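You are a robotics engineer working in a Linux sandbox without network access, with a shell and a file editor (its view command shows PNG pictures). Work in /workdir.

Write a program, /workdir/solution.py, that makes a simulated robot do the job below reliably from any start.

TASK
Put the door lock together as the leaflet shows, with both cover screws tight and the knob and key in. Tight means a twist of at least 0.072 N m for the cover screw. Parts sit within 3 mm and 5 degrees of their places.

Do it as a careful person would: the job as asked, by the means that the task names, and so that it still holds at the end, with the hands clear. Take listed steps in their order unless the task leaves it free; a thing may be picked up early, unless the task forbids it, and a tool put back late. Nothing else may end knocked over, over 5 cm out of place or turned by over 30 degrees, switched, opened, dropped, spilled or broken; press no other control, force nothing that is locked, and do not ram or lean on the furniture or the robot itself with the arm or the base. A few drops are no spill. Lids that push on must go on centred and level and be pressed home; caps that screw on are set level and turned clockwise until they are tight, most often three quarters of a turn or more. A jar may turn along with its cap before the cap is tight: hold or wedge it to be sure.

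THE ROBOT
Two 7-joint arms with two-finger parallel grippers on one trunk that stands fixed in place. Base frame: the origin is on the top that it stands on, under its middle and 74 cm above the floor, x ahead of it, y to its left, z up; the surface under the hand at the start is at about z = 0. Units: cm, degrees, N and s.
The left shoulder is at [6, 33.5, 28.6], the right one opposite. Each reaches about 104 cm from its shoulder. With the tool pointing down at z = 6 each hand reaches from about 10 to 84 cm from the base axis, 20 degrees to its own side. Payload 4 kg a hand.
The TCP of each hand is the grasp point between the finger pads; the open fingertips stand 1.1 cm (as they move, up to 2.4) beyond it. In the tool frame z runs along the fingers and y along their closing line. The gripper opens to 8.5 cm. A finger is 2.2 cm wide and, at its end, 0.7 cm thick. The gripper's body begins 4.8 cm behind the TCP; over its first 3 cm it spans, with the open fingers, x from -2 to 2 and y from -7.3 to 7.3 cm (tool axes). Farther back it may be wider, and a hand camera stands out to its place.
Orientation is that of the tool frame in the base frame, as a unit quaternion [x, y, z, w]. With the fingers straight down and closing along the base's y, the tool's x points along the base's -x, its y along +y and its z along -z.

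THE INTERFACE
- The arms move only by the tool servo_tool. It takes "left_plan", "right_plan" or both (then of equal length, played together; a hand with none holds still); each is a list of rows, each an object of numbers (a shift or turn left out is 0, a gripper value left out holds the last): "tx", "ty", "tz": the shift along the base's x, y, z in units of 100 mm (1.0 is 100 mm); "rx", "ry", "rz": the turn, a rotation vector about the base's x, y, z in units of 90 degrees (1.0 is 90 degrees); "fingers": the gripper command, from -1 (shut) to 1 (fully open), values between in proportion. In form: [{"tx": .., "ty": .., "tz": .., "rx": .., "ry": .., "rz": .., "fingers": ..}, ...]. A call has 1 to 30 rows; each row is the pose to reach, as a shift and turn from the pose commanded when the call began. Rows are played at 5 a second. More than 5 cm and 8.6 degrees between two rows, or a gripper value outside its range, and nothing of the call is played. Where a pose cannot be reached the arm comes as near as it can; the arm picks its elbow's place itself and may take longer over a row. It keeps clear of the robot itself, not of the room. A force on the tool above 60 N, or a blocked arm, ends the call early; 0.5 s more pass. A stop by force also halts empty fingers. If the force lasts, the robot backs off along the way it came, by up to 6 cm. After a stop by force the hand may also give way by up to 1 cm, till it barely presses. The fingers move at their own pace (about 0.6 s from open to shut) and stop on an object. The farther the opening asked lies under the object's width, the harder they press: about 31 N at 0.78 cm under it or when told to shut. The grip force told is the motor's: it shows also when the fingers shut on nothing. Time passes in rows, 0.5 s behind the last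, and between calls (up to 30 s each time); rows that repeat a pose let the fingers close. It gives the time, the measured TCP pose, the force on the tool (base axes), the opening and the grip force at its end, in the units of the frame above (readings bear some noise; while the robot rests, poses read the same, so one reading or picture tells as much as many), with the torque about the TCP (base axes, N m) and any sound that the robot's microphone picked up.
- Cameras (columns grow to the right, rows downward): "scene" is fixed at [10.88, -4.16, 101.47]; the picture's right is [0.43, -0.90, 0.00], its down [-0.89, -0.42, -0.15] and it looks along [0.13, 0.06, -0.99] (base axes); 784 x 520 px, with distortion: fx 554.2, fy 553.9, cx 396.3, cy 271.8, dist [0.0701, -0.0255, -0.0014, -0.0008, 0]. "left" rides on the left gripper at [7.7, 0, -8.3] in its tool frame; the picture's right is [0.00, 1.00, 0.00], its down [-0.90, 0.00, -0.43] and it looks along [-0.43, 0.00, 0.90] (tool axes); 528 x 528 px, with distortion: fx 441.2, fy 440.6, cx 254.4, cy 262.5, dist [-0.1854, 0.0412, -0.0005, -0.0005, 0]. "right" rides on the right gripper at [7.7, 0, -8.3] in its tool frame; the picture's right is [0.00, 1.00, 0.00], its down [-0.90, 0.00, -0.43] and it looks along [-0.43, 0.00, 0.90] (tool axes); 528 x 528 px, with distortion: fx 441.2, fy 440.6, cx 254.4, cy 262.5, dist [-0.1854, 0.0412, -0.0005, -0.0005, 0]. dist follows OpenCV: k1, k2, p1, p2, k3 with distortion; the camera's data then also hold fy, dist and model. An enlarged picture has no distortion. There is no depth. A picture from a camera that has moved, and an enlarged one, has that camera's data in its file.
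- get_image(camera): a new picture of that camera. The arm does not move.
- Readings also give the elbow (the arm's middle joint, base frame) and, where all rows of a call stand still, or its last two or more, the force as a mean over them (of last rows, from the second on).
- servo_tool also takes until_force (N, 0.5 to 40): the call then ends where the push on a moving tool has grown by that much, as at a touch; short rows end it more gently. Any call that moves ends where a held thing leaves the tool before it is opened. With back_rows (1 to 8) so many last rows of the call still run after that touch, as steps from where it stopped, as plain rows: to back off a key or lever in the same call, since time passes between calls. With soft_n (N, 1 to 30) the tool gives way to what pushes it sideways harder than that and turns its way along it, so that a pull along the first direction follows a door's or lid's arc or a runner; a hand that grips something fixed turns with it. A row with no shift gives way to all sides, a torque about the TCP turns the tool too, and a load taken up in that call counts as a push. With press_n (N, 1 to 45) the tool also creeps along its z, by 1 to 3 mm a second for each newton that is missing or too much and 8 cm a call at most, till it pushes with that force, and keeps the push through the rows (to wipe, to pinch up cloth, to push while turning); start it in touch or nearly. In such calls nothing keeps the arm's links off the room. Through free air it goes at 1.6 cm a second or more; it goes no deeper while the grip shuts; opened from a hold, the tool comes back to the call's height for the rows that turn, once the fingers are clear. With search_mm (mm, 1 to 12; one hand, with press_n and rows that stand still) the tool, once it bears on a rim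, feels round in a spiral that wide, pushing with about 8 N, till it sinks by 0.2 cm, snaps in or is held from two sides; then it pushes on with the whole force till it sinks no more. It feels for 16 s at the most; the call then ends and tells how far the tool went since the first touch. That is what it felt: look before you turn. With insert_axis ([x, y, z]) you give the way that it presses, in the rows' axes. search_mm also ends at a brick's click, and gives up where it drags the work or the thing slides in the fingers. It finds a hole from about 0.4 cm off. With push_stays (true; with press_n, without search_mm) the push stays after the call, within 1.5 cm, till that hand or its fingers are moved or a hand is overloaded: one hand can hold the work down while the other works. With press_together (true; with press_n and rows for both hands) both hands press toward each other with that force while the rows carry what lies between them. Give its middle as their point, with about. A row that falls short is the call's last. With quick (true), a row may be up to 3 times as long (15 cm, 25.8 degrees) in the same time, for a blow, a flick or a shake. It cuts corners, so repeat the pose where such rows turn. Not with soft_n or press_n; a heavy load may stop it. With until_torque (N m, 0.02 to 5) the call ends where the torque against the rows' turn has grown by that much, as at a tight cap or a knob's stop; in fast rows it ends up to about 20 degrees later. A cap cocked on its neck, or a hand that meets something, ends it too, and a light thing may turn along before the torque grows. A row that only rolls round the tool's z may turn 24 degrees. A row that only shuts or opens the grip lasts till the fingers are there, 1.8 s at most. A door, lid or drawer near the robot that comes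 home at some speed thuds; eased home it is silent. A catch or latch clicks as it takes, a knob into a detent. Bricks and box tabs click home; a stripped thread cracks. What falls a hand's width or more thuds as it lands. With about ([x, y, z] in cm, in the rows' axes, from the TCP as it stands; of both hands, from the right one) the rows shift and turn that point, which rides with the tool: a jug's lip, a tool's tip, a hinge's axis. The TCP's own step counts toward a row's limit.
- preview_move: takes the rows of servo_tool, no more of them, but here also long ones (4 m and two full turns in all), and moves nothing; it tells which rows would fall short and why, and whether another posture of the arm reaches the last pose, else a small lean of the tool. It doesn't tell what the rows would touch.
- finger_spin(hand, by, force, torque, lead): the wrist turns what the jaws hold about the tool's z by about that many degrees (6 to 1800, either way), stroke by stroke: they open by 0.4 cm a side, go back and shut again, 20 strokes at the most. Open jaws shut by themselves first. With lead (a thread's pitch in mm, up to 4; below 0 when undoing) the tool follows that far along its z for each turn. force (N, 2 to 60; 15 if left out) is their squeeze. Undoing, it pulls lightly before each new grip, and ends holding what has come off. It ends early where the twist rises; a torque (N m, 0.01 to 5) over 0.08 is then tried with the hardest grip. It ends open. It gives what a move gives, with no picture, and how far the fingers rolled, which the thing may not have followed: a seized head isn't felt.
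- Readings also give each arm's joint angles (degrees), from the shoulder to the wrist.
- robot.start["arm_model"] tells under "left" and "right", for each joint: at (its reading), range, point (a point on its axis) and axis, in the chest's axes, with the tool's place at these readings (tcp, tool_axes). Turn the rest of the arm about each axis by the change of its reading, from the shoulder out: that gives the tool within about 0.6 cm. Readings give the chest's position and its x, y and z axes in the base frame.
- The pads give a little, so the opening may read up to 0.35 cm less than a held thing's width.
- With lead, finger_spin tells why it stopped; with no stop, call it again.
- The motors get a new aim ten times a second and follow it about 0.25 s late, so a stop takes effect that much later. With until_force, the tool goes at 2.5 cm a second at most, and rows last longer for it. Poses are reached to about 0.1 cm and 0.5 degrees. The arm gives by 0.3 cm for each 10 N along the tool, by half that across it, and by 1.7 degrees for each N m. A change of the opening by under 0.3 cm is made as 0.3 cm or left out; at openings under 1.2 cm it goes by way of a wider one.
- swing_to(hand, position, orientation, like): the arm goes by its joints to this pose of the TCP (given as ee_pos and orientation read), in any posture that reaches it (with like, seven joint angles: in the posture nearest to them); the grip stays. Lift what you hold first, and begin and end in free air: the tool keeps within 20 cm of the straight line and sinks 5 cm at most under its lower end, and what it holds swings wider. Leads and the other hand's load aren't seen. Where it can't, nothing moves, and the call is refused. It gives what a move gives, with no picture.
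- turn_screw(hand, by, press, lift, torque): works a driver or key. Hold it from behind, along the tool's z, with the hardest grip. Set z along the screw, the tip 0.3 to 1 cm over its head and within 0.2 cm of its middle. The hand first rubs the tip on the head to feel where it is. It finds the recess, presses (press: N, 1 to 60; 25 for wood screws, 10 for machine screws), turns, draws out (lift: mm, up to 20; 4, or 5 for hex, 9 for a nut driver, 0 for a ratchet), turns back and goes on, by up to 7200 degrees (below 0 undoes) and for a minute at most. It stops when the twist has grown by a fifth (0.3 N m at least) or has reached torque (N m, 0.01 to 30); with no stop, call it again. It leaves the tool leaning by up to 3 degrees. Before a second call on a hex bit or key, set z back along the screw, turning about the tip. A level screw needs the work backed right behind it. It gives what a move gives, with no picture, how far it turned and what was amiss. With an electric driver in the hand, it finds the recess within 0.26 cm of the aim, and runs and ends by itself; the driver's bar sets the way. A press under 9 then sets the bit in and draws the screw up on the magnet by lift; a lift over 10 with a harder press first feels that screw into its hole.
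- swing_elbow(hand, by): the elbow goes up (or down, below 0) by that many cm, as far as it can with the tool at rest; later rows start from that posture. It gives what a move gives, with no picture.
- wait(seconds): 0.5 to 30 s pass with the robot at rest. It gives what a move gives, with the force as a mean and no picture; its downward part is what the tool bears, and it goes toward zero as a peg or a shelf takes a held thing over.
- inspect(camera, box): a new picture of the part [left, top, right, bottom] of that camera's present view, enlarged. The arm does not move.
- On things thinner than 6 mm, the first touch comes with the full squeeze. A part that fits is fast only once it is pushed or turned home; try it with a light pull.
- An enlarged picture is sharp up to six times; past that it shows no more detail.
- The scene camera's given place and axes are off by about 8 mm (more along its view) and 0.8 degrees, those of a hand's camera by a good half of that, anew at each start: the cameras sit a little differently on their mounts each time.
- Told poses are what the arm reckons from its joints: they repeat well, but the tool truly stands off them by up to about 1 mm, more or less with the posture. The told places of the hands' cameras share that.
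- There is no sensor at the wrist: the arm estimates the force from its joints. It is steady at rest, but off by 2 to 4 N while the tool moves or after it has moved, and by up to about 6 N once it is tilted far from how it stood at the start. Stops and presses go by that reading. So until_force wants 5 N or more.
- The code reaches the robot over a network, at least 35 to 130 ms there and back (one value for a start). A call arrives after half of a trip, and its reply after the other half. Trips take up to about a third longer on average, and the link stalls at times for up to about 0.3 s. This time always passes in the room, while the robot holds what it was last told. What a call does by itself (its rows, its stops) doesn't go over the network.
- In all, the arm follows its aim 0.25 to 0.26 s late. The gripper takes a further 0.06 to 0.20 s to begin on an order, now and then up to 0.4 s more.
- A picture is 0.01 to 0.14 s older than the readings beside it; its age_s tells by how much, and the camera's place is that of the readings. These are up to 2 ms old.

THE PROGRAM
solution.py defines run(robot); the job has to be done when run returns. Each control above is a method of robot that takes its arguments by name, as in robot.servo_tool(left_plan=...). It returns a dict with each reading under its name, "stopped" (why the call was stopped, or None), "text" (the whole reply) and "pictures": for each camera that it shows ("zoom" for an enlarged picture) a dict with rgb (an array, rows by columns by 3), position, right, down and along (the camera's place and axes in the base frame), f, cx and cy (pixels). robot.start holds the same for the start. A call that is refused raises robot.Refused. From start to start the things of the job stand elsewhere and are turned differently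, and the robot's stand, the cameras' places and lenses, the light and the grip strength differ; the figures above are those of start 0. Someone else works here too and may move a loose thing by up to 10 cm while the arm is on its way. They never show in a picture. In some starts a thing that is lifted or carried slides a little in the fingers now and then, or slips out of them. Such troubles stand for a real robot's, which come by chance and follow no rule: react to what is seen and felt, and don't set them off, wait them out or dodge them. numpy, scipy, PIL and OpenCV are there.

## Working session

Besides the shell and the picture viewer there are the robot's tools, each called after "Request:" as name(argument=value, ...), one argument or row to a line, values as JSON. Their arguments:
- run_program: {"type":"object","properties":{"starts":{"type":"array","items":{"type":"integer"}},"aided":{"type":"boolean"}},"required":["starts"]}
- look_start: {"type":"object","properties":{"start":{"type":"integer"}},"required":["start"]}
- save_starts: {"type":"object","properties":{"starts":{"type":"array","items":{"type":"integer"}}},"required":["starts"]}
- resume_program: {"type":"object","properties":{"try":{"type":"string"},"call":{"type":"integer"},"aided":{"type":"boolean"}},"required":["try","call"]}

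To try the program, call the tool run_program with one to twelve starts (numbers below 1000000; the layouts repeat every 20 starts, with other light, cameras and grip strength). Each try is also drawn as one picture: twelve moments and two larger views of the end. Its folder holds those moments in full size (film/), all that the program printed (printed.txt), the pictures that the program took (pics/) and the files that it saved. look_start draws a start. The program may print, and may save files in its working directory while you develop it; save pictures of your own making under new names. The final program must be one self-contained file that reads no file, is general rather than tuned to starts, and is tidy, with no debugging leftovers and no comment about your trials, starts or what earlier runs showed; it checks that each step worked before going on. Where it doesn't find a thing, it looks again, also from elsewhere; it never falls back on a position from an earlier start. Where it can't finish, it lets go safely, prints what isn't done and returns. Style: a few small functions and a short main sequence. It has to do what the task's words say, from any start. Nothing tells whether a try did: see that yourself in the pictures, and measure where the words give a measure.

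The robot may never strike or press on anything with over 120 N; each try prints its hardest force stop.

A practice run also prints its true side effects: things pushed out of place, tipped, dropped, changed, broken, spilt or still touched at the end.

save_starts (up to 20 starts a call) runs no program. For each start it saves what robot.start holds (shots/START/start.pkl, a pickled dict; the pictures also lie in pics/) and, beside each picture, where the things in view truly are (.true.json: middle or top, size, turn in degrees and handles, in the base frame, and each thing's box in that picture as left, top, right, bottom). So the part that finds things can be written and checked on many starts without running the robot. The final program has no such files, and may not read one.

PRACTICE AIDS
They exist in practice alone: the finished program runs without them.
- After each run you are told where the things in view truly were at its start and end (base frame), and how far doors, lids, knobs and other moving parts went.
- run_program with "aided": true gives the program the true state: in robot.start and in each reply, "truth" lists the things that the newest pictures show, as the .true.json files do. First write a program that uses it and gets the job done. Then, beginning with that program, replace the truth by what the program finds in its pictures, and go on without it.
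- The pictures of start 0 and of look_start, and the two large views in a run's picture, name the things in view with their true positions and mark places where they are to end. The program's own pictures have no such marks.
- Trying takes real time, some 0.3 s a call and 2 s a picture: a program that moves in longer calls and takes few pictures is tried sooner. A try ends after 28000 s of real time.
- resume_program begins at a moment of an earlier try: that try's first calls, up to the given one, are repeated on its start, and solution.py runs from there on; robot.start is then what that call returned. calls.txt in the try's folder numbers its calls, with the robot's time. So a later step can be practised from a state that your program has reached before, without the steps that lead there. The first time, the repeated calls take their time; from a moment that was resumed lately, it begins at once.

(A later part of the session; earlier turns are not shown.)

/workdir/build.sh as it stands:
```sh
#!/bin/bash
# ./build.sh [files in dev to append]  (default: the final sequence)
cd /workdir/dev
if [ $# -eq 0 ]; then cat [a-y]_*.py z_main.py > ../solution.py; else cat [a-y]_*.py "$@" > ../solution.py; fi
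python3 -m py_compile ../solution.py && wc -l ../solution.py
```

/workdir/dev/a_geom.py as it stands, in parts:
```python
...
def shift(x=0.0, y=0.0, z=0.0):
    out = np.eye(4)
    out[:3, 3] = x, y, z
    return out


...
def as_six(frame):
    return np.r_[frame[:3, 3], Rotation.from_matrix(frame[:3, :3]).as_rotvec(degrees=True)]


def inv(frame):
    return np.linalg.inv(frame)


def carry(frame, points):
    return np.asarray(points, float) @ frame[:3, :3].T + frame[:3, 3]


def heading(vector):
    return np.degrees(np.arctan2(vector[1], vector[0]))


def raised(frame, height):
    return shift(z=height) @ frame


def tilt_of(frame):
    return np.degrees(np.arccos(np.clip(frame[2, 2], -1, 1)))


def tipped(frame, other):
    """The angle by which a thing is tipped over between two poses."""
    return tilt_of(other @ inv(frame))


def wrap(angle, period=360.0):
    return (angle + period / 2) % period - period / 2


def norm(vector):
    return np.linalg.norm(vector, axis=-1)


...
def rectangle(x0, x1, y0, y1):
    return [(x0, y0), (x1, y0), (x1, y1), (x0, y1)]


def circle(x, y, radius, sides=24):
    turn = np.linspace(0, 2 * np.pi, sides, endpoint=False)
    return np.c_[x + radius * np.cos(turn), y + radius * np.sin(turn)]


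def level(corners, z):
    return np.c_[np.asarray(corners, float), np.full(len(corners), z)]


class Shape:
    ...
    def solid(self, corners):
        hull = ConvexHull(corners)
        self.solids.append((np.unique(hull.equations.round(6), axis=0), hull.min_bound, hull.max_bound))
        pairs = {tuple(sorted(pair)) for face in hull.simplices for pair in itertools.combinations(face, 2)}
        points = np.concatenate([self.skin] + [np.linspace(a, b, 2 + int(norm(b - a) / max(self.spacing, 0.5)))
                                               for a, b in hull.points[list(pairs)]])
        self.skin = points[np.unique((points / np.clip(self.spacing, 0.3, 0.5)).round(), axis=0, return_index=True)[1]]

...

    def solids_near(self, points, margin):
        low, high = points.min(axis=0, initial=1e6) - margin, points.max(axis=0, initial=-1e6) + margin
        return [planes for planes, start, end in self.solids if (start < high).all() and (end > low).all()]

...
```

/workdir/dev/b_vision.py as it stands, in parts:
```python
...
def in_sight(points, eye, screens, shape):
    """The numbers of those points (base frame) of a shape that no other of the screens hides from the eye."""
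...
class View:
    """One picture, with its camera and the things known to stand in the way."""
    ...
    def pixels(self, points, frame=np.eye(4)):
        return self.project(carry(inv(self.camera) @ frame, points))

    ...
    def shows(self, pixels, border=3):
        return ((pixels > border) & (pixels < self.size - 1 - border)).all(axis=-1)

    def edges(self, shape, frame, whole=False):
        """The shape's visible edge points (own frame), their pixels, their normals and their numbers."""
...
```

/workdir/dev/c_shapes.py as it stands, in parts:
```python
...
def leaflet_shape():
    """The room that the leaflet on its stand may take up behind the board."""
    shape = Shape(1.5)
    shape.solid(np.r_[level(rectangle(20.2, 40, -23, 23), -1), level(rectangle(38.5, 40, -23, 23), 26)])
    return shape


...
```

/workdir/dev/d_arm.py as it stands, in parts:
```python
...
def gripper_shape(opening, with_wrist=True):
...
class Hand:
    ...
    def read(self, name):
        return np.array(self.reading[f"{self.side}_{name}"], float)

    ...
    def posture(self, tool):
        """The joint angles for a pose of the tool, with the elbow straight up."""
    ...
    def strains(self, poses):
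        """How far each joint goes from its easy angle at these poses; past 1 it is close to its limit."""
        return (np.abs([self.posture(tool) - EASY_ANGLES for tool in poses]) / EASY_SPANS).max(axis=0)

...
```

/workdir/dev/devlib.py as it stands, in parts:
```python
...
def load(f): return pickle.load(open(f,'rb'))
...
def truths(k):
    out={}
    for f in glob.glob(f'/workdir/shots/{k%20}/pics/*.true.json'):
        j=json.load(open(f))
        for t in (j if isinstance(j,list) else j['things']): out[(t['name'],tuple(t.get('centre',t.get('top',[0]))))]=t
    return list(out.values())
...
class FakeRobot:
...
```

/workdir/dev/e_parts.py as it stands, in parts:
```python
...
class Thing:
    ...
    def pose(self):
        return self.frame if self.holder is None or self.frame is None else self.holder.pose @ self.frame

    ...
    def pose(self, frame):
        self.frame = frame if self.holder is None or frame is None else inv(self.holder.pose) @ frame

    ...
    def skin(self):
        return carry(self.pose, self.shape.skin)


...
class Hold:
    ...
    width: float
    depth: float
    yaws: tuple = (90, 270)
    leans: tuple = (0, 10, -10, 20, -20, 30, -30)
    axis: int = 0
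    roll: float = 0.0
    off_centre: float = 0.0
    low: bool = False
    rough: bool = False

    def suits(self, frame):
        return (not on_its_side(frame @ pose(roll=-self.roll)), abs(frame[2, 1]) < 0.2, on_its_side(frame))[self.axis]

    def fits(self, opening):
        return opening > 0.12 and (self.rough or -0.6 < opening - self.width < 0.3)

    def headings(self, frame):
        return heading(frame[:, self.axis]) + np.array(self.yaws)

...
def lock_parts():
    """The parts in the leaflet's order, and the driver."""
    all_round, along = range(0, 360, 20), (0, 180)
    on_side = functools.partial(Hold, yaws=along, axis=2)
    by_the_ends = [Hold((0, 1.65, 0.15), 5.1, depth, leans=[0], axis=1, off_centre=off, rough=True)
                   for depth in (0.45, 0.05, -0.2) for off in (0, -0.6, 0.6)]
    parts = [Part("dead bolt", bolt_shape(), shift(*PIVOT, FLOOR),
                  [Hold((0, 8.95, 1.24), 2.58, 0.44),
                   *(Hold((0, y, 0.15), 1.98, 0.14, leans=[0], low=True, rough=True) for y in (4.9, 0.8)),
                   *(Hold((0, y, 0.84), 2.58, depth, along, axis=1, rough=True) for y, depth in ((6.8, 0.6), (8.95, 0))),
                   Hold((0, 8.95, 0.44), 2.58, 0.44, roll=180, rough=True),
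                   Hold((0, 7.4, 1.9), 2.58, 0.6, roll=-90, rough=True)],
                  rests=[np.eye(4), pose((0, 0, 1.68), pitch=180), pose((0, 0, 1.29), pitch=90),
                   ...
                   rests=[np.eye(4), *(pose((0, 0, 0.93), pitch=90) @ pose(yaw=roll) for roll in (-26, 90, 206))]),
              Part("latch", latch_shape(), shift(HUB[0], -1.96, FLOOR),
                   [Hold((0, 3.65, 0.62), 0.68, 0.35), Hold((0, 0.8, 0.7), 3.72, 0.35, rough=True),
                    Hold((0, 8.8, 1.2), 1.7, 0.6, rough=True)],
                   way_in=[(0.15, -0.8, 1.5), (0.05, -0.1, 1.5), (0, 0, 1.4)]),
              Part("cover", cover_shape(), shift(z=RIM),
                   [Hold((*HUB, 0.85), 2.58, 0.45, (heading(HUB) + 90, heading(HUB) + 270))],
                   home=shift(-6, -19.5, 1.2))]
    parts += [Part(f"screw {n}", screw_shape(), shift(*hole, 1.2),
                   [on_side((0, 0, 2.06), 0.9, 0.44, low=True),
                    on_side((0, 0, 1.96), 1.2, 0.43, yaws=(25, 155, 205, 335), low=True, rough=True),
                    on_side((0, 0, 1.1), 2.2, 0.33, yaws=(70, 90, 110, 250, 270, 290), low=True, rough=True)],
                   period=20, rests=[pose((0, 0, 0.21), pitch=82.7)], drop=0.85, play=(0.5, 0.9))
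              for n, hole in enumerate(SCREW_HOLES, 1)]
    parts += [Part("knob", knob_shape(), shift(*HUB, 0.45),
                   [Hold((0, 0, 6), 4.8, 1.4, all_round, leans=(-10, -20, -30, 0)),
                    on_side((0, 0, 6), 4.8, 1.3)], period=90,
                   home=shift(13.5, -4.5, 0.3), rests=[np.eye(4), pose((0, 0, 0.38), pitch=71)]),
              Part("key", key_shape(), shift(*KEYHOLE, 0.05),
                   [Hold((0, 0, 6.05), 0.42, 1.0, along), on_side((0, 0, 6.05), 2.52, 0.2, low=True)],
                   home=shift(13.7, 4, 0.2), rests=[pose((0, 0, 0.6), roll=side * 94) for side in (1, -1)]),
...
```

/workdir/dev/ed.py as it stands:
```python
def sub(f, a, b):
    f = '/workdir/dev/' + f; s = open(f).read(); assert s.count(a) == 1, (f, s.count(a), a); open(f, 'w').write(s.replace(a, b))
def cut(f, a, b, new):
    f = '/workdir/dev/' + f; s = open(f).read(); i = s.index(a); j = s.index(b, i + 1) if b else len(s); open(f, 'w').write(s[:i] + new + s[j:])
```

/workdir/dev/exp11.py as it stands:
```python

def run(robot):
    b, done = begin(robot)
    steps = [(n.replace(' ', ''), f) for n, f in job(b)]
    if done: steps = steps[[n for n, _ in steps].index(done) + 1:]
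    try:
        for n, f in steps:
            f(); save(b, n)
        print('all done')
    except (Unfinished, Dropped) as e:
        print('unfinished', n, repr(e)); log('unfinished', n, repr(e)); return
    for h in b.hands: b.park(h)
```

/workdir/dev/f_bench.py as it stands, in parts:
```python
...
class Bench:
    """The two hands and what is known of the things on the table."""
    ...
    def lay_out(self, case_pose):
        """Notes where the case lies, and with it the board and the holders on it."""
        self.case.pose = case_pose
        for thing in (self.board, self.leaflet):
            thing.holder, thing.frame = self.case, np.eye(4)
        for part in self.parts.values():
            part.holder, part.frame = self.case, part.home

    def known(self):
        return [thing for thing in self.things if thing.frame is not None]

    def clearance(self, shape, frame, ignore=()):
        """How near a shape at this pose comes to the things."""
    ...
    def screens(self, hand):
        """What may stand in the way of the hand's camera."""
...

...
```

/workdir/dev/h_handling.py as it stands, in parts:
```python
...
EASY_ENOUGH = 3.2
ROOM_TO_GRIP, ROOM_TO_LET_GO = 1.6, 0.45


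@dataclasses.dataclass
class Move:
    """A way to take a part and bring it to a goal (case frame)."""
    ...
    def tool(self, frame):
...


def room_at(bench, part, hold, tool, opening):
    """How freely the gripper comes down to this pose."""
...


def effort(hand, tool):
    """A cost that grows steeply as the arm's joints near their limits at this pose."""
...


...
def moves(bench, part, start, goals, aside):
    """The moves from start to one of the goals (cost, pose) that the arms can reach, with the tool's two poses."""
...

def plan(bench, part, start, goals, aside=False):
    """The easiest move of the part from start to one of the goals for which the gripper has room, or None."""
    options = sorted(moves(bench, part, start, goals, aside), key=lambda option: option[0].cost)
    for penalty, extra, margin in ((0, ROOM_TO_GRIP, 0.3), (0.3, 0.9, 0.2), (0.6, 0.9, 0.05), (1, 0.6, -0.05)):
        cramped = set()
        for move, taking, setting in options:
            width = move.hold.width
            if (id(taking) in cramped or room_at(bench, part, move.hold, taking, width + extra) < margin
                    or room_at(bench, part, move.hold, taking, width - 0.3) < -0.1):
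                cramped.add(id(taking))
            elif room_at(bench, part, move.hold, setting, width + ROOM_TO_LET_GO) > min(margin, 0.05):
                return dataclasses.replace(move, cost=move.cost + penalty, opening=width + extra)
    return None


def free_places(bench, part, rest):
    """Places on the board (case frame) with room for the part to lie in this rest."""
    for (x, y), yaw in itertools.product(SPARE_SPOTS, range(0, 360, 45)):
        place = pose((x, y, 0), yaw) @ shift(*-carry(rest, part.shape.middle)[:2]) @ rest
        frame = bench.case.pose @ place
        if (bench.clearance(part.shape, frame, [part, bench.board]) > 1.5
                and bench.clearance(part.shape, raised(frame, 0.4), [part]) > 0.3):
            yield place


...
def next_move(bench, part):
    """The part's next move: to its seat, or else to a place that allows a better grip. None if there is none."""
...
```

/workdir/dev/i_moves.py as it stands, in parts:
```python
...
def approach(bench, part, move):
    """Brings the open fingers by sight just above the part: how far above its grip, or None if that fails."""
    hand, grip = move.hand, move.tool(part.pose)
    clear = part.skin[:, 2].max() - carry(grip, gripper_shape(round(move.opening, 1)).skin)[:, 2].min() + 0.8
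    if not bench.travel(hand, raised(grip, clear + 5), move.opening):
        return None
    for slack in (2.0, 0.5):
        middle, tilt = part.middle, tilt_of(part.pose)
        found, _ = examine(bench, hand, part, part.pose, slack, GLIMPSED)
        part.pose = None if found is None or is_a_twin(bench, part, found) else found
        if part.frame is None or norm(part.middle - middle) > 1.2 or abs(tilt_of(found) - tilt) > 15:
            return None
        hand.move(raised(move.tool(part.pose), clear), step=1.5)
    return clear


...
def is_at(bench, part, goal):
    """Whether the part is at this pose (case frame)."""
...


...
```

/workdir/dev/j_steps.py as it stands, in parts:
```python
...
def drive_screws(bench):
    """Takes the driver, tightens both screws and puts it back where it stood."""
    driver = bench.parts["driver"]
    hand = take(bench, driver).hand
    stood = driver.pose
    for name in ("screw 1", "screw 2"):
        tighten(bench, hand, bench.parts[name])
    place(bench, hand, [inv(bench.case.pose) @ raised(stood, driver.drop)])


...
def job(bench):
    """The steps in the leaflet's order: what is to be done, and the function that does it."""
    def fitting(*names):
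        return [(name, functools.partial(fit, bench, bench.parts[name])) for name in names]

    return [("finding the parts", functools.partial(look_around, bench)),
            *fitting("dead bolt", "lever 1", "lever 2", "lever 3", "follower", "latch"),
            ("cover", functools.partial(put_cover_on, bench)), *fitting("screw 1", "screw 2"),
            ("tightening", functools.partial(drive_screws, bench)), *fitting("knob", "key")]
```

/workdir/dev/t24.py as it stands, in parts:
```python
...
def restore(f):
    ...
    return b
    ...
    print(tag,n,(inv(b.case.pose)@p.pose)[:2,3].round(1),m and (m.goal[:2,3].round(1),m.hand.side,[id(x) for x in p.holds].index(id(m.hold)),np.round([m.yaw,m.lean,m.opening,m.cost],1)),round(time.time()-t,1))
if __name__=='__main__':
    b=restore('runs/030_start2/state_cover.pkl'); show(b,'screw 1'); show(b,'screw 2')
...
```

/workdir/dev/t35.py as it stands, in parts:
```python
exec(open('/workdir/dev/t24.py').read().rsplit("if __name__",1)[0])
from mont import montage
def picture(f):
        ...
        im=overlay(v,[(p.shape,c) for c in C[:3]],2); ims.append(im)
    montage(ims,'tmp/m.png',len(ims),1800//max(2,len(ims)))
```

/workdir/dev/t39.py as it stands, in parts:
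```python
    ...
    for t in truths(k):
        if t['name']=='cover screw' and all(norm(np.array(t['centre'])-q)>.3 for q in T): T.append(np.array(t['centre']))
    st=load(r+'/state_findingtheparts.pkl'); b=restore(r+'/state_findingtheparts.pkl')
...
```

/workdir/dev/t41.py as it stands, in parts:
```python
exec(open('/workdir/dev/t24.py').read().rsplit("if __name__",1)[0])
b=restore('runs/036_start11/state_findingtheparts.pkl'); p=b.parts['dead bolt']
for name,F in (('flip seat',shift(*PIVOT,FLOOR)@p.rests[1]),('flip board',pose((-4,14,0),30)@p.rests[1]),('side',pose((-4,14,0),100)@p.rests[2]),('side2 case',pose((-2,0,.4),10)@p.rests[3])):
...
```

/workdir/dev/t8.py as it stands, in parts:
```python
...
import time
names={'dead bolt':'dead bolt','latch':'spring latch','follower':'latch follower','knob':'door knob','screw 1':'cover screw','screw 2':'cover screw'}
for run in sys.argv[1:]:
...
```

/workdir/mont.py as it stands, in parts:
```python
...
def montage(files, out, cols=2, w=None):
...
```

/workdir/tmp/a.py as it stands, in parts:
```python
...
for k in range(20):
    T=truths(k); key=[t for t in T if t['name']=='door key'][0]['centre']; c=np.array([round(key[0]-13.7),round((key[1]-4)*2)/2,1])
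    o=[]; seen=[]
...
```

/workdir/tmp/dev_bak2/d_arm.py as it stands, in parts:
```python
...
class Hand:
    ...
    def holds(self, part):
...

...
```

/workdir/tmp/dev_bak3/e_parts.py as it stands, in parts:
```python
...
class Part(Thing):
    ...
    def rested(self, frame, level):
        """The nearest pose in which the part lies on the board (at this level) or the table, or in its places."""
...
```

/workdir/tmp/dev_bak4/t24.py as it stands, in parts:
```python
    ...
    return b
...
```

```bash
cd /workdir && cat > /tmp/t.py <<'EOF'
exec(open('/workdir/dev/t35.py').read().rsplit("if __name__",1)[0])
r='runs/037_start4'; st=load(r+'/state_findingtheparts.pkl'); b=restore(r+'/state_findingtheparts.pkl'); ims=[]
for f in sorted(glob.glob(r+'/pics/*_*t.png')):
    if '000' in f: continue
    v=View(picture(f[:-4]),st['mounts']['right' in f][0])
    for z in (22,10.5):
        P=carry(b.case.pose,[(13,-25,z)]); px=v.pixels(P)[0]
        if v.shows(px,5) and carry(inv(v.camera),P)[0,2]>8:
            im=cv2.cvtColor(v.rgb,cv2.COLOR_RGB2BGR).copy(); cv2.putText(im,f.split('/')[-1],(5,30),0,1,(0,255,255),2)
            for q in v.edges(b.parts['driver'].shape,b.parts['driver'].pose)[1].astype(int): cv2.circle(im,tuple(map(int,q)),1,(0,255,0),-1)
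            ims.append(im); break
print(len(ims)); montage(ims[-8:],'tmp/m.png',4,450)
EOF
python3 /tmp/t.py; sed -n 262,335p runs/037_start4/calls.txt | grep -vE "preview|inspect" | cut -c1-40 | tr '\n' ';'
```

```text
5
262 392.3 s get_image;264 407.5 s servo_tool;265 412.8 s swing_to;267 414.5 s servo_tool;268 421.6 s swing_to;270 424.9 s servo_tool;272 426.6 s servo_tool;274 427.6 s servo_tool;275 430.1 s servo_tool;276 431.3 s servo_tool;278 436.7 s servo_tool;279 439.0 s servo_tool;280 440.1 s servo_tool;281 441.8 s servo_tool;282 444.2 s servo_tool;283 449.4 s swing_to;285 452.8 s servo_tool;287 454.6 s servo_tool;289 455.7 s servo_tool;290 458.3 s servo_tool;291 459.3 s servo_tool;293 466.4 s servo_tool;294 468.4 s servo_tool;295 468.4 s get_image;298 470.6 s servo_tool;299 470.7 s get_image;301 472.5 s servo_tool;302 472.6 s get_image;304 473.9 s servo_tool;305 475.5 s servo_tool;306 476.4 s servo_tool;307 477.6 s servo_tool;308 477.7 s get_image;310 479.1 s servo_tool;311 480.7 s servo_tool;312 480.8 s get_image;314 499.8 s servo_tool;315 504.7 s swing_to;317 506.4 s servo_tool;318 513.4 s swing_to;320 516.7 s servo_tool;322 518.5 s servo_tool;324 521.8 s servo_tool;325 528.7 s swing_to;327 530.4 s servo_tool;328 534.3 s swing_to;330 536.0 s servo_tool;331 536.0 s get_image;333 554.0 s swing_to;335 557.6 s servo_tool;
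```

View /workdir/tmp/m.png

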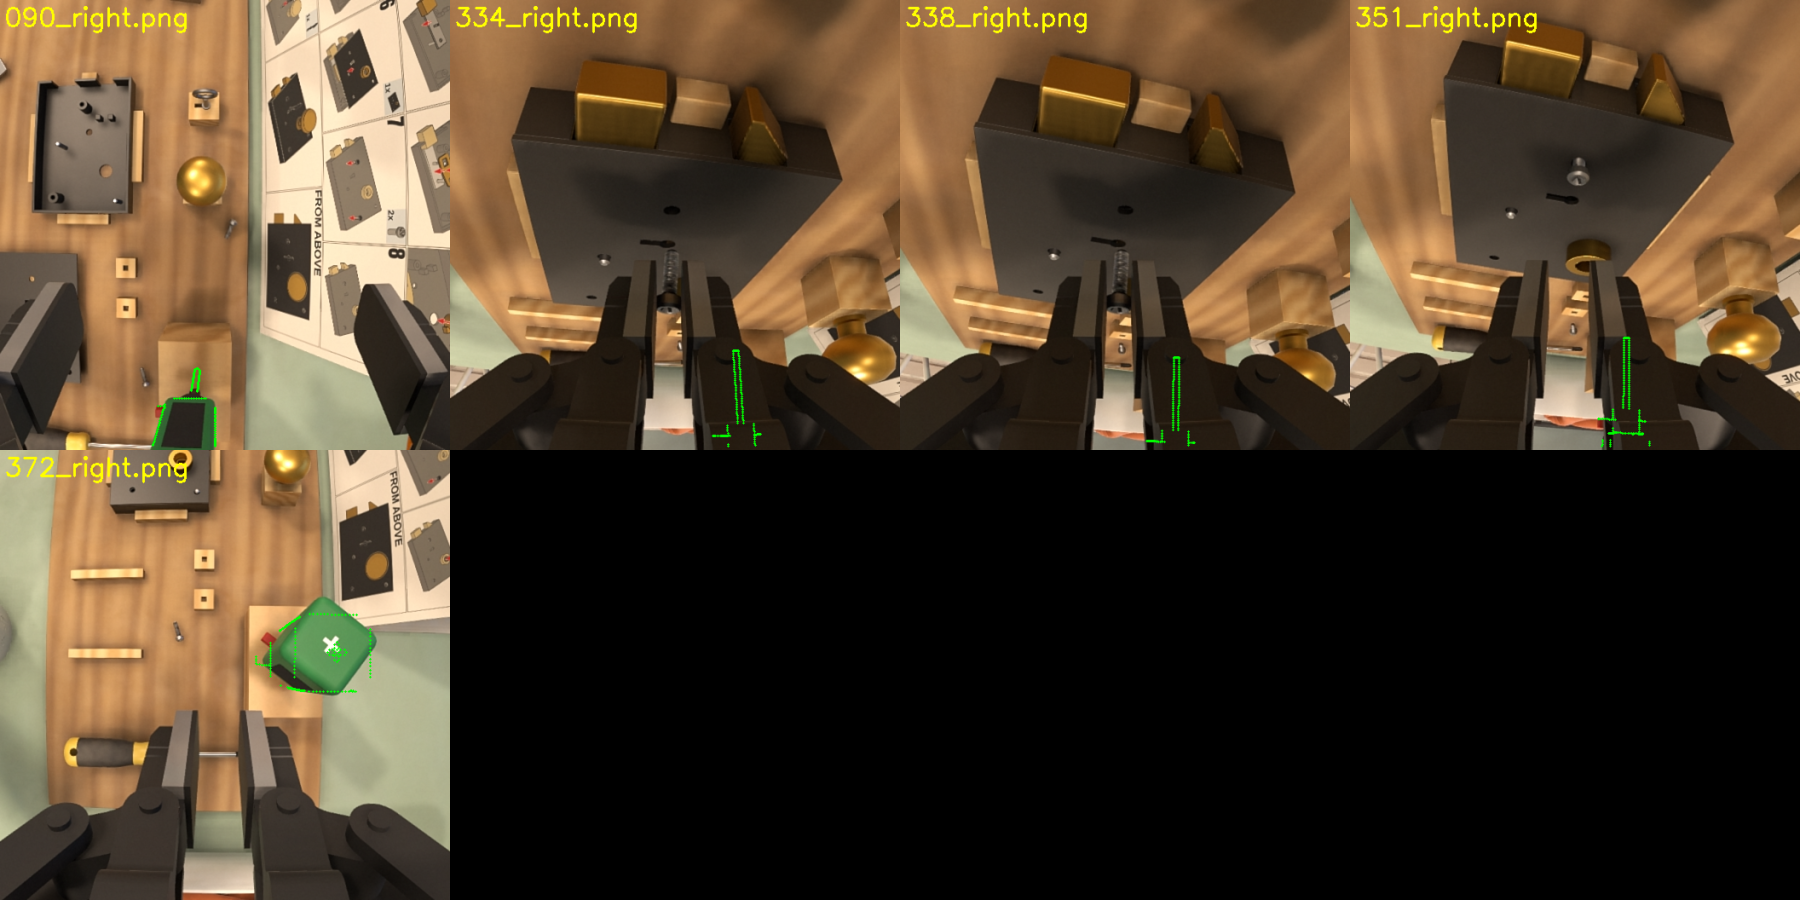

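View /workdir/runs/037_start4/film.png

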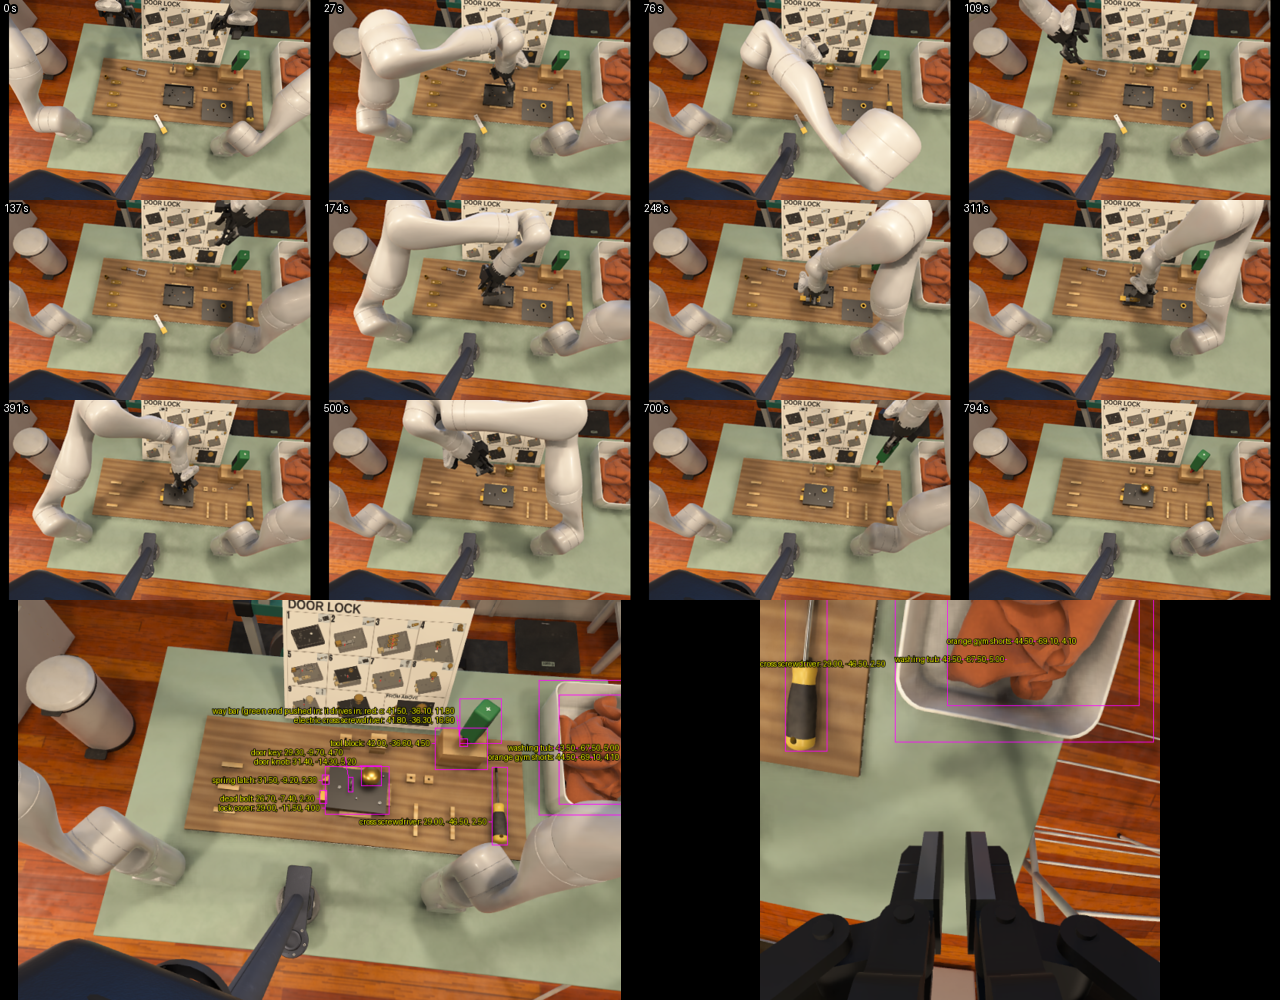

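```bash
cd /workdir && cat > /tmp/t.py <<'EOF'
exec(open('/workdir/dev/t24.py').read().rsplit("if __name__",1)[0])
r='runs/037_start4'
for s,n in (('cover','screw 1'),('screw1','screw 2')):
    b=restore(f'{r}/state_{s}.pkl'); p=b.parts[n]; m=next_move(b,p); T=m.tool(p.pose); d=b.parts['driver']; others=[t for t in b.things if t is not d]
    print(n,m.hand.side,m.yaw,m.lean,[(h,round(b.clearance(gripper_shape(round(m.opening,1)),raised(T,h),others),1)) for h in range(0,33,3)])
    print(m.hand.posture(T).round(), m.hand.strains([raised(T,h) for h in (8,20,30)]).round(2))
EOF
python3 /tmp/t.py; grep -E "^\[3(1[3-9]|2[0-9])\]" runs/037_start4/log.txt | cut -c1-200
```

```text
screw 1 right 140.134071765889 0 [(0, 2.0), (3, 2.0), (6, 2.0), (9, 2.0), (12, 2.0), (15, 2.0), (18, 2.0), (21, 2.0), (24, 2.0), (27, 2.0), (30, 2.0)]
[ 18.  38.   0. 111.  -0.  30. -58.] [0.12 0.4  0.   0.45 0.   0.41 0.37]
screw 2 left -4.2550776253601725 -30 [(0, 2.0), (3, 2.0), (6, np.float64(2.0)), (9, np.float64(1.2)), (12, np.float64(1.6)), (15, np.float64(1.7)), (18, np.float64(1.7)), (21, np.float64(1.7)), (24, 2.0), (27, 2.0), (30, 2.0)]
[79. 77.  0. 27. 31. 70. 96.] [0.53 0.76 0.   1.31 0.26 0.83 0.74]
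[313] examine screw 1 r 0.84 (4: 0.84) 0.38 0.01 4.54 1.32 | -0.1 0.1 -79.1 0.84
[313] ===== screw1 t 480.7
[313] PLAN screw 2 6.51 -25.20 0.16 | 52.8 70.1 -60.0 -> [-0. 23.] left hold 2 [ -4.3 -30.    3.1   5.9]
[321] examine screw 2 l 0.81 6.55 -25.22 0.16 | 51.9 70.6 -59.0 0.82
[323] examine screw 2 l 0.15 0.12 6.55 -25.22 0.16 | 51.9 70.6 -59.0 NO
[323] pick False w [3.01, 1.31]
```

```bash
cd /workdir && cat > /tmp/e7.py <<'EOF'
exec(open('/workdir/dev/ed.py').read())
sub('e_parts.py','''                    on_side((0, 0, 1.1), 2.2, 0.33, yaws=(70, 90, 110, 250, 270, 290), low=True, rough=True)],
''','''                    lengthwise(yaws=(70, 90, 110, 250, 270, 290), rough=True),
                    lengthwise(yaws=(40, 55, 125, 140, 220, 235, 305, 320), rough=2)],
''')
sub('e_parts.py','''    by_the_ends =''','''    lengthwise = functools.partial(on_side, (0, 0, 1.1), 2.2, 0.33, leans=(0, 12, -12, 24, -24, 33, -33), low=True)
    by_the_ends =''')
sub('e_parts.py','    rough: bool = False','    rough: int = 0')
sub('c_shapes.py','rectangle(20.2, 40, -23, 23), -1), level(rectangle(38.5, 40','rectangle(20.45, 40, -23, 23), -1), level(rectangle(38.5, 40')
cut('h_handling.py','def plan(','def free_places(','''def sees_it(bench, move, part, start):
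    """Whether the hand's camera has a free view of a small part while the fingers come down to it."""
    eye = (raised(move.tool(start), 2) @ move.hand.eye)[:3, 3]
    point = carry(raised(start, -0.1), [part.shape.middle])
    return not part.tiny or len(in_sight(point, eye, bench.screens(move.hand)[:-1], part.shape)) > 0


def plan(bench, part, start, goals, aside=False):
    """The easiest move of the part from start to one of the goals for which the gripper has room, or None."""
    options = sorted(moves(bench, part, start, goals, aside), key=lambda option: option[0].cost)
    for penalty, extra, margin in SQUEEZES:
        cramped = set()
        for move, taking, setting in options:
            width = move.hold.width
            if (id(taking) in cramped or room_at(bench, part, move.hold, taking, width + extra) < margin
                    or room_at(bench, part, move.hold, taking, width - 0.3) < -0.1
                    or not sees_it(bench, move, part, start)):
                cramped.add(id(taking))
            elif room_at(bench, part, move.hold, setting, width + ROOM_TO_LET_GO) > min(margin, 0.05):
                return dataclasses.replace(move, cost=move.cost + penalty, opening=width + extra)
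    return None


''')
sub('h_handling.py','''ROOM_TO_GRIP, ROOM_TO_LET_GO = 1.6, 0.45
''','''ROOM_TO_GRIP, ROOM_TO_LET_GO = 1.6, 0.45
SQUEEZES = [(0, ROOM_TO_GRIP, 0.3), (0.3, 0.9, 0.2), (0.6, 0.9, 0.05), (1, 0.6, -0.05)]  # cost, opening, clearance
''')
sub('i_moves.py','''        middle, tilt = part.middle, tilt_of(part.pose)
''','''        middle, aimed = part.middle, move.tool(part.pose)
''')
sub('i_moves.py','''        if part.frame is None or norm(part.middle - middle) > 1.2 or abs(tilt_of(found) - tilt) > 15:
''','''        if part.frame is None or norm(part.middle - middle) > 1.2 or angle_between(move.tool(found), aimed) > 15:
''')
sub('a_geom.py','''def tipped(''','''def angle_between(frame, other):
    return norm(as_six(inv(frame) @ other)[3:])


def tipped(''')
sub('j_steps.py','''    stood = driver.pose
''','''    stood = inv(bench.case.pose) @ driver.pose
''')
sub('j_steps.py','''[inv(bench.case.pose) @ raised(stood, driver.drop)]''','''[stood @ pose(yaw=-wrap(heading(stood[:, 0]), 90))]''')
EOF
python3 /tmp/e7.py; ./build.sh debug.py exp11.py; cat > dev/t42.py <<'EOF'
"""chains of moves for the screws of all layouts"""
exec(open('/workdir/dev/t24.py').read().rsplit("if __name__",1)[0])
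def lay(k):
    T=truths(k); b=Bench(FakeRobot(k)); key=[t for t in T if t['name']=='door key'][0]['centre']
    b.lay_out(shift(round(key[0]-13.7),round((key[1]-4)*2)/2,1)); n=1
    for t in T:
        nm={'dead bolt':'dead bolt','spring latch':'latch','latch follower':'follower','door knob':'knob','cover screw':'screw'}.get(t['name'])
        if not nm: continue
        if nm=='screw':
            if n>2 or n==2 and norm(b.parts['screw 1'].middle-t['centre'])<.5: continue
            nm=f'screw {n}'; n+=1
        p=b.parts[nm]; c=np.array(t['centre']); R=pose(yaw=t['yaw']+90)@p.rests[0]
        if p.tiny: R=pose(yaw=SY(t['yaw']))@p.rests[0]
        p.pose=shift(*(c-carry(R,p.shape.middle)))@R
        if nm!='dead bolt': p.pose=b.rested(p,p.pose)
    return b
def SY(y): return y+SOFF
SOFF=0
def chain(b,p):
    o=[]
    for i in range(4):
        m=next_move(b,p)
        if not m:
            k=b.parts['knob']
            if norm(k.middle-p.middle)<12 and not is_at(b,k,k.home): k.frame=k.home; o.append('KNOB'); continue
            o.append('NONE'); break
        T=m.tool(p.pose)
        o.append(f"{m.hand.side[0]}{[id(x) for x in p.holds].index(id(m.hold))}/{m.lean:.0f} r{room_at(b,p,m.hold,T,m.opening):.2f} e{effort(m.hand,T):.1f}")
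        p.frame=m.goal
        if norm((m.goal-p.seat)[:2,3])<.1: break
    p.frame=p.seat; return ' > '.join(o)
if __name__=='__main__':
    for s in (0,1,2,3,4,5,13,14):
        b=restore(f'runs/037_start{s}/state_findingtheparts.pkl')
        for n in('screw 1','screw 2'):
            p=b.parts[n]; t=min((t for t in truths(s) if t['name']=='cover screw'),key=lambda t:norm(p.middle-t['centre'])); print(s,round(heading(p.pose[:,2])),t['yaw'],t.get('tilt'),end=' | ')
EOF
python3 dev/t42.py; python3 -c "
exec(open('/workdir/dev/devlib.py').read()); print([t for t in truths(14) if t['name']=='cover screw'][0])"
```

```text
1897 ../solution.py
0 -83 35.0 82 | 0 169 51.0 82 | 1 35 -85.0 82 | 1 -147 -30.0 82 | 2 0 -117.0 82 | 2 -28 86.0 82 | 3 -78 40.0 82 | 3 -87 30.0 82 | 4 70 -50.0 82 | 4 -74 44.0 82 | 5 164 -79.0 82 | 5 -134 -14.0 82 | 13 -38 79.0 82 | 13 108 -9.0 82 | 14 96 35.0 82 | 14 -115 2.0 82 | {'name': 'cover screw', 'centre': [51.6, -15.0, 1.3], 'size': [0.9, 0.9, 2.2], 'yaw': 2.0, 'tilt': 82, 'foot_top_z': [0.6, 2.0], 'box': [-43, 245, -32, 253]}
```

```bash
cd /workdir && cat > /tmp/t.py <<'EOF'
exec(open('/workdir/dev/t42.py').read().rsplit("if __name__",1)[0])
import cProfile,pstats
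for s in (13,14,4):
    b=restore(f'runs/037_start{s}/state_cover.pkl')
    for n in ('screw 1','screw 2'):
        t=time.time(); pr=cProfile.Profile(); 
        if (s,n)==(14,'screw 1'): pr.enable()
        print(s,n,chain(b,b.parts[n]),round(time.time()-t)); pr.disable()
        if (s,n)==(14,'screw 1'): pstats.Stats(pr).sort_stats('cumtime').print_stats(12)
EOF
python3 /tmp/t.py | grep -v "^$" | cut -c1-130
```

```text
13 screw 1 l3/-24 r0.41 e0.7 > r0/50 r0.40 e0.9 12
13 screw 2 r1/0 r0.39 e0.7 > r0/50 r0.40 e0.9 10
14 screw 1 l2/24 r0.01 e0.7 > r0/50 r0.40 e0.9 50
         12390682 function calls (12223591 primitive calls) in 50.278 seconds
   Ordered by: cumulative time
   List reduced from 175 to 12 due to restriction <12>
   ncalls  tottime  percall  cumtime  percall filename:lineno(function)
        1    0.000    0.000   50.278   50.278 <string>:19(chain)
        2    0.000    0.000   50.179   25.089 /workdir/dev/h_handling.py:119(next_move)
       43    0.026    0.001   49.975    1.162 /workdir/dev/h_handling.py:74(plan)
        1    0.000    0.000   49.414   49.414 {built-in method builtins.next}
        2    0.004    0.002   49.414   24.707 /workdir/dev/h_handling.py:125(<genexpr>)
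     4164    0.281    0.000   47.237    0.011 /workdir/dev/f_bench.py:35(clearance)
     1021    0.012    0.000   47.224    0.046 /workdir/dev/h_handling.py:27(room_at)
92761/3025    0.040    0.000   47.168    0.016 {built-in method builtins.min}
     5105    0.019    0.000   47.155    0.009 /workdir/dev/h_handling.py:30(<genexpr>)
  2275473   35.665    0.000   35.665    0.000 {method 'reduce' of 'numpy.ufunc' objects}
    60048    4.066    0.000   27.110    0.000 a_geom:203(distance)
   580773    0.231    0.000   23.668    0.000 {method 'max' of 'numpy.ndarray' objects}
14 screw 2 l2/0 r0.02 e0.7 > r0/50 r0.40 e0.9 46
4 screw 1 r2/0 r0.45 e0.7 > r0/50 r0.40 e0.9 14
4 screw 2 l3/-24 r0.20 e1.3 > r0/43 r0.41 e1.1 19
```

```bash
cd /workdir && cat > /tmp/e8.py <<'EOF'
exec(open('/workdir/dev/ed.py').read())
cut('a_geom.py','    def solids_near(',None,'''    def solids_near(self, columns, margin):
        low, high = columns.min(axis=1, initial=1e6) - margin, columns.max(axis=1, initial=-1e6) + margin
        return [planes for planes, start, end in self.solids if (start < high).all() and (end > low).all()]

    def hides(self, points, eye, margin=-0.015):
        """Which of the points lie behind one of the solids."""
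        hidden, columns = np.zeros(len(points), bool), points.T.copy()
        for planes in self.solids_near(np.c_[columns, eye], margin):
            outside = planes[:, :3] @ columns + planes[:, 3:] - margin
            rate = planes[:, :3] @ (eye[:, None] - columns)
            cut = -outside / np.where(np.abs(rate) < 1e-9, 1e-9, rate)
            enter = np.where(rate < -1e-9, cut, 0).max(axis=0)
            leave = np.where(rate >= -1e-9, cut, 1).min(axis=0)
            hidden |= np.maximum(enter, 0) < np.minimum(leave, 1)
        return hidden

    def distance(self, points, limit):
        """How near the points come to the solids, told up to the limit."""
        columns = points.T.copy()
        return min([limit] + [(planes[:, :3] @ columns + planes[:, 3:]).max(axis=0).min()
                              for planes in self.solids_near(columns, limit)])
''')
EOF
python3 /tmp/e8.py; ./build.sh debug.py exp11.py; export OMP_NUM_THREADS=1 OPENBLAS_NUM_THREADS=1; cat > /tmp/t.py <<'EOF'
exec(open('/workdir/dev/t42.py').read().rsplit("if __name__",1)[0])
SOFF=float(sys.argv[1])
for k in range(20):
    b=lay(k); t=time.time(); o=[]
    for n,p in b.parts.items():
        if n in ('dead bolt','follower','latch') and SOFF>0 and p.frame is not None: o.append(n[:2]+':'+chain(b,p))
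        if p.tiny and p.frame is not None: o.append(chain(b,p))
        if n not in ('knob','key','driver'): p.frame=p.seat
        if n=='cover': b.landmark=p
    print(k,' | '.join(x.replace(' e0.7','') for x in o),round(time.time()-t),flush=True)
EOF
(timeout 560 python3 /tmp/t.py 118 > tmp/p1.txt 2>&1 & timeout 560 python3 /tmp/t.py -118 > tmp/p2.txt 2>&1; wait); cat tmp/p1.txt tmp/p2.txt | sed 's/ > r0\/[45][03] r0.4[0-9] e[01].[0-9]/>ok/g; s/ r[012]\.[3-9][0-9]//g; s/ r[12]\.[0-9]*//g'
```

```text
1898 ../solution.py
0 de:r0/-10 | fo:r0/0 | la:l0/0 r0.27 | r0/0>ok | l0/50 e0.9 9
1 de:r0/0 | fo:r0/0 | la:l0/0 r0.27 e0.9 | r0/0>ok | l0/43 e1.7 8
2 de:r0/0 | fo:l0/0 | la:l0/0 r0.27 | l0/10 > l0/50 e1.9 | l0/0 e0.9 > l0/50 e1.9 12
3 de:l0/0 | fo:r0/0 | la:l0/0 r0.27 | l0/43 r0.09 e0.9 | r0/0>ok 8
4 de:l0/-20 | fo:r0/0 | la:l0/0 r0.27 | l0/-20 e1.4>ok | r2/0>ok 16
5 de:l0/-10 | fo:r0/0 | la:l0/0 r0.27 e0.8 | KNOB > r0/0>ok | l1/-30>ok 128
6 de:l0/0 e0.9 | fo:l0/0 | la:l0/0 r0.27 | r1/0>ok | l1/0 r0.01>ok 34
7 de:r0/-10 | fo:l0/0 | la:l0/0 r0.08 | r0/50 e0.9 | l0/-20 r-0.03>ok 28
8 de:l3/-20 > l0/0 e0.8 | fo:r0/0 | la:l0/0 r0.27 | r0/0>ok | l2/-12>ok 18
9 de:r0/0 | fo:l0/0 e0.8 | la:l0/0 r0.27 | l2/-24>ok | r0/-20 e0.9>ok 11
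10 de:r0/-10 | fo:l0/0 | la:l0/0 r0.27 | l0/-30 r0.11>ok | l2/-33 e0.8>ok 23
11 de:r0/0 | fo:l0/0 | la:r0/0 r0.27 | r2/0>ok | l0/0>ok 13
12 de:r0/0 | fo:r0/0 | la:l0/0 r0.27 | r0/43 e1.7 1
13 de:r0/0 | fo:r0/0 | la:l0/-20 r0.27 e0.8 | l0/-20>ok | r1/0>ok 14
14 de:r0/0 e0.8 | fo:l0/0 | la:l0/0 r0.27 | r0/0 r0.01>ok | NONE 162
15 de:r0/-10 | fo:r0/10 | la:l0/0 r0.27 | l0/43 e2.2 | r0/43 e1.4 7
16 de:r0/-10 | fo:l0/0 e0.8 | la:l0/0 r0.27 e0.9 | l0/43 r0.04 e1.3 | l1/-20 e0.8>ok 7
17 de:r0/-10 | fo:l0/0 | la:l0/0 r0.27 | r2/0 e0.9>ok | l2/0>ok 16
18 de:r0/-10 | fo:r0/0 | la:l0/0 r0.27 | r0/43 r0.23 e0.9 | r0/0>ok 8
19 de:r0/0 | fo:l0/0 | la:l0/20 r0.27 e1.5 | l3/-12 r0.11>ok | r0/-10>ok 24
0 r0/0>ok | r0/0>ok 15
1 l2/0>ok | r0/43 e1.2 7
2 l0/0 > l0/50 e1.9 | l0/0 > l0/50 e1.9 11
3 r0/-10>ok | r0/10>ok 14
4 l3/-24 e1.3>ok | l2/0>ok 16
5 KNOB > r3/0>ok | l0/43 119
6 r2/0>ok | l2/0 r0.03>ok 33
7 l3/-33>ok | l2/0 r0.03>ok 45
8 r0/0 e0.8>ok | l2/12>ok 12
9 r1/-20 r0.23>ok | l0/43 r0.09 e1.4 13
10 l1/-30 e0.9>ok | l1/-30 e0.8>ok 18
11 l2/0>ok | l2/0>ok 13
12 r0/-10>ok 8
13 l3/-24>ok | r3/-12 r-0.03>ok 31
14 l2/0 r0.01>ok | l2/24 r-0.03>ok 51
15 r2/-12>ok | r0/43 r0.04 e1.4 6
16 r0/-20>ok | l1/-10 e0.9>ok 13
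17 r0/0 e0.8>ok | r0/0>ok 15
18 l2/0 r0.02>ok | r0/0>ok 35
19 l2/0 r0.03>ok | r0/43 e0.9 23
```

```bash
cd /workdir && cat > /tmp/t.py <<'EOF'
exec(open('/workdir/dev/t42.py').read().rsplit("if __name__",1)[0])
SOFF=-118
for k,n in ((19,'screw 1'),(7,'screw 2'),(18,'screw 1')):
    b=lay(k); p=b.parts[n]
    for q in list(b.parts.values())[:7]: q.frame=q.seat
    print(k,as_six(p.frame).round(2),heading(p.pose[:,2]).round(), p.middle-b.case.pose[:3,3])
    o=[]
    for hi,h in enumerate(p.holds):
        for yaw in h.headings(p.pose):
            for lean in h.leans:
                T=h.tool(p.pose,yaw,lean); r=room_at(b,p,h,T,h.width+.9); r2=room_at(b,p,h,T,h.width-.3)
                o.append((round(r,2),round(r2,2),hi,round(yaw%360),lean,round(min(effort(x,T) for x in b.hands),1),sees_it(b,Move(0,b.hands[0],h,yaw,lean),p,p.pose)))
    print([tuple(map(float,x)) for x in sorted(o,reverse=True)[:5]])
EOF
python3 /tmp/t.py
```

```text
19 [ 18.17  -1.33   0.16  78.01  53.61 -88.64] -111.0 [17.8        -2.3         0.29654284]
[(0.05, -0.12, 3.0, 29.0, -33.0, 0.7, 0.0), (0.04, 0.04, 2.0, 339.0, -12.0, 0.7, 1.0), (0.04, 0.04, 2.0, 159.0, 12.0, 0.7, 1.0), (0.03, 0.05, 1.0, 44.0, -10.0, 0.7, 1.0), (0.03, 0.04, 3.0, 209.0, 0.0, 0.7, 1.0)]
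7 [  16.53   -0.23    0.16 -115.35    7.06  131.07] 173.0 [15.5        -0.1         0.29654284]
[(0.03, 0.03, 2.0, 263.0, 24.0, 0.7, 1.0), (0.03, 0.03, 2.0, 263.0, -12.0, 0.7, 1.0), (0.03, 0.03, 2.0, 103.0, 0.0, 0.7, 1.0), (0.03, 0.03, 2.0, 83.0, 12.0, 0.7, 1.0), (0.03, 0.03, 2.0, 83.0, -24.0, 0.7, 0.0)]
18 [ 10.08   6.03   0.16  70.67  59.3  -80.3 ] -100.0 [9.9        5.         0.29654284]
[(0.05, 0.08, 2.0, 350.0, -33.0, 0.7, 1.0), (0.04, 0.04, 2.0, 170.0, 33.0, 0.9, 1.0), (0.03, 0.03, 2.0, 350.0, -12.0, 0.7, 1.0), (0.03, 0.03, 2.0, 350.0, -24.0, 0.7, 1.0), (0.03, 0.03, 2.0, 190.0, 0.0, 0.7, 1.0)]
```

```bash
cd /workdir && cat > /tmp/t.py <<'EOF'
exec(open('/workdir/dev/t42.py').read().rsplit("if __name__",1)[0])
SOFF=-118
b=lay(19); p=b.parts['screw 1']; h=p.holds[2]; T=raised(h.tool(p.pose,159,12),.35); g=gripper_shape(3.1)
for t in b.known():
    c=b.clearance(g,T,[x for x in b.things if x is not t])
    if c<1 and t is not p:
        B=inv(t.pose)@T; P=carry(B,g.skin); d=np.array([t.shape.distance(q[None],2) for q in P]); Q=carry(inv(B),t.shape.skin); e=np.array([g.distance(q[None],2) for q in Q])
        print(t.name,c,d.min(),P[d.argmin()],e.min(),t.shape.skin[e.argmin()],Q[e.argmin()])
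EOF
python3 /tmp/t.py
```

```text
board 0.3383350882659899 0.3383350882659899 [15.4693672  -4.83258376  3.83833509] 0.43754221917625413 [18.5        -0.73684211  0.        ] [-0.8662311  -1.7597859   2.77870722]
key 0.03796185372889438 0.8292473997301633 [ 2.97501306 -1.97265116  7.02288479] 2 [-1.05 -0.18  6.05] [-6.50622346 -3.91751199 -4.80973888]
```

```bash
cd /workdir && cat > /tmp/e9.py <<'EOF'
exec(open('/workdir/dev/ed.py').read())
sub('a_geom.py','''        self.solids.append((np.unique(hull.equations.round(6), axis=0), hull.min_bound, hull.max_bound))
''','''        planes = np.r_[hull.equations, np.c_[np.eye(3), -hull.max_bound], np.c_[-np.eye(3), hull.min_bound]]
        self.solids.append((np.unique(planes.round(6) + 0.0, axis=0), hull.min_bound, hull.max_bound))
''')
EOF
python3 /tmp/e9.py; ./build.sh debug.py exp11.py; export OMP_NUM_THREADS=1 OPENBLAS_NUM_THREADS=1; cat > /tmp/t.py <<'EOF'
exec(open('/workdir/dev/t42.py').read().rsplit("if __name__",1)[0])
rng=np.random.default_rng(int(sys.argv[1])); t0=time.time(); n=0
while time.time()-t0<420:
    k=int(rng.integers(20)); b=lay(k)
    for q in list(b.parts.values())[:7]: q.frame=q.seat
    b.parts['knob'].frame=b.parts['knob'].home; b.parts['screw 2'].frame=None
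    p=b.parts['screw 1']; p.frame=pose((rng.uniform(-12,19),rng.uniform(-33,25),0),rng.uniform(0,360))@p.rests[0]
    if b.clearance(p.shape,raised(p.pose,.5),[p])<.3: continue
    n+=1; at=(p.middle-b.case.pose[:3,3])[:2].round(1),round(heading(p.pose[:,2]))
    goals=[(0,pose((x,y,0),yaw)@p.rests[0]) for x,y in ((2,14),(11,23)) for yaw in range(0,360,90)]
    m=plan(b,p,p.pose,goals,True)
    if not m: print(k,b.case.pose[:2,3],*at,'NONE',flush=True)
print(n)
EOF
(python3 /tmp/t.py 1 > tmp/p1.txt 2>&1 & python3 /tmp/t.py 2 > tmp/p2.txt 2>&1; wait); cat tmp/p1.txt tmp/p2.txt
```

```text
1899 ../solution.py
17 [ 34.  -11.5] [  8.1 -25.6] 41 NONE
18 [34.  -6.5] [ 17.6 -18.7] -103 NONE
11 [34.  -1.5] [ 12.2 -18. ] -134 NONE
10 [ 34.  -11.5] [15.6 -7.9] 1 NONE
16 [29.  -6.5] [ 12.9 -32.3] 170 NONE
0 [34.  -6.5] [ -2.4 -31.8] -83 NONE
19 [29.  -1.5] [-6.9 -6.6] -5 NONE
9 [29.   3.5] [ 17.7 -20.3] 49 NONE
1 [29.  -6.5] [ 13.6 -31.5] 14 NONE
227
10 [ 34.  -11.5] [16.3 -6.7] -110 NONE
10 [ 34.  -11.5] [10.6 -7.2] -37 NONE
15 [34.  -6.5] [12.1 -8.4] 71 NONE
0 [34.  -6.5] [ 14.6 -18.7] 169 NONE
16 [29.  -6.5] [  8.2 -26.1] -141 NONE
12 [ 34.  -16.5] [10.  -5.6] 102 NONE
4 [ 29.  -11.5] [  8.5 -26.6] 70 NONE
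2 [34.  -1.5] [12.7 -1. ] 34 NONE
12 [ 34.  -16.5] [  8.6 -19.5] -148 NONE
3 [34.  -6.5] [ 11.7 -17.7] -81 NONE
3 [34.  -6.5] [17. -3.] -83 NONE
18 [34.  -6.5] [ -8.6 -31.4] -77 NONE
11 [34.  -1.5] [ 18.5 -19.8] 92 NONE
15 [34.  -6.5] [ 12.6 -17.8] -120 NONE
18 [34.  -6.5] [16.  -2.1] 142 NONE
109
```

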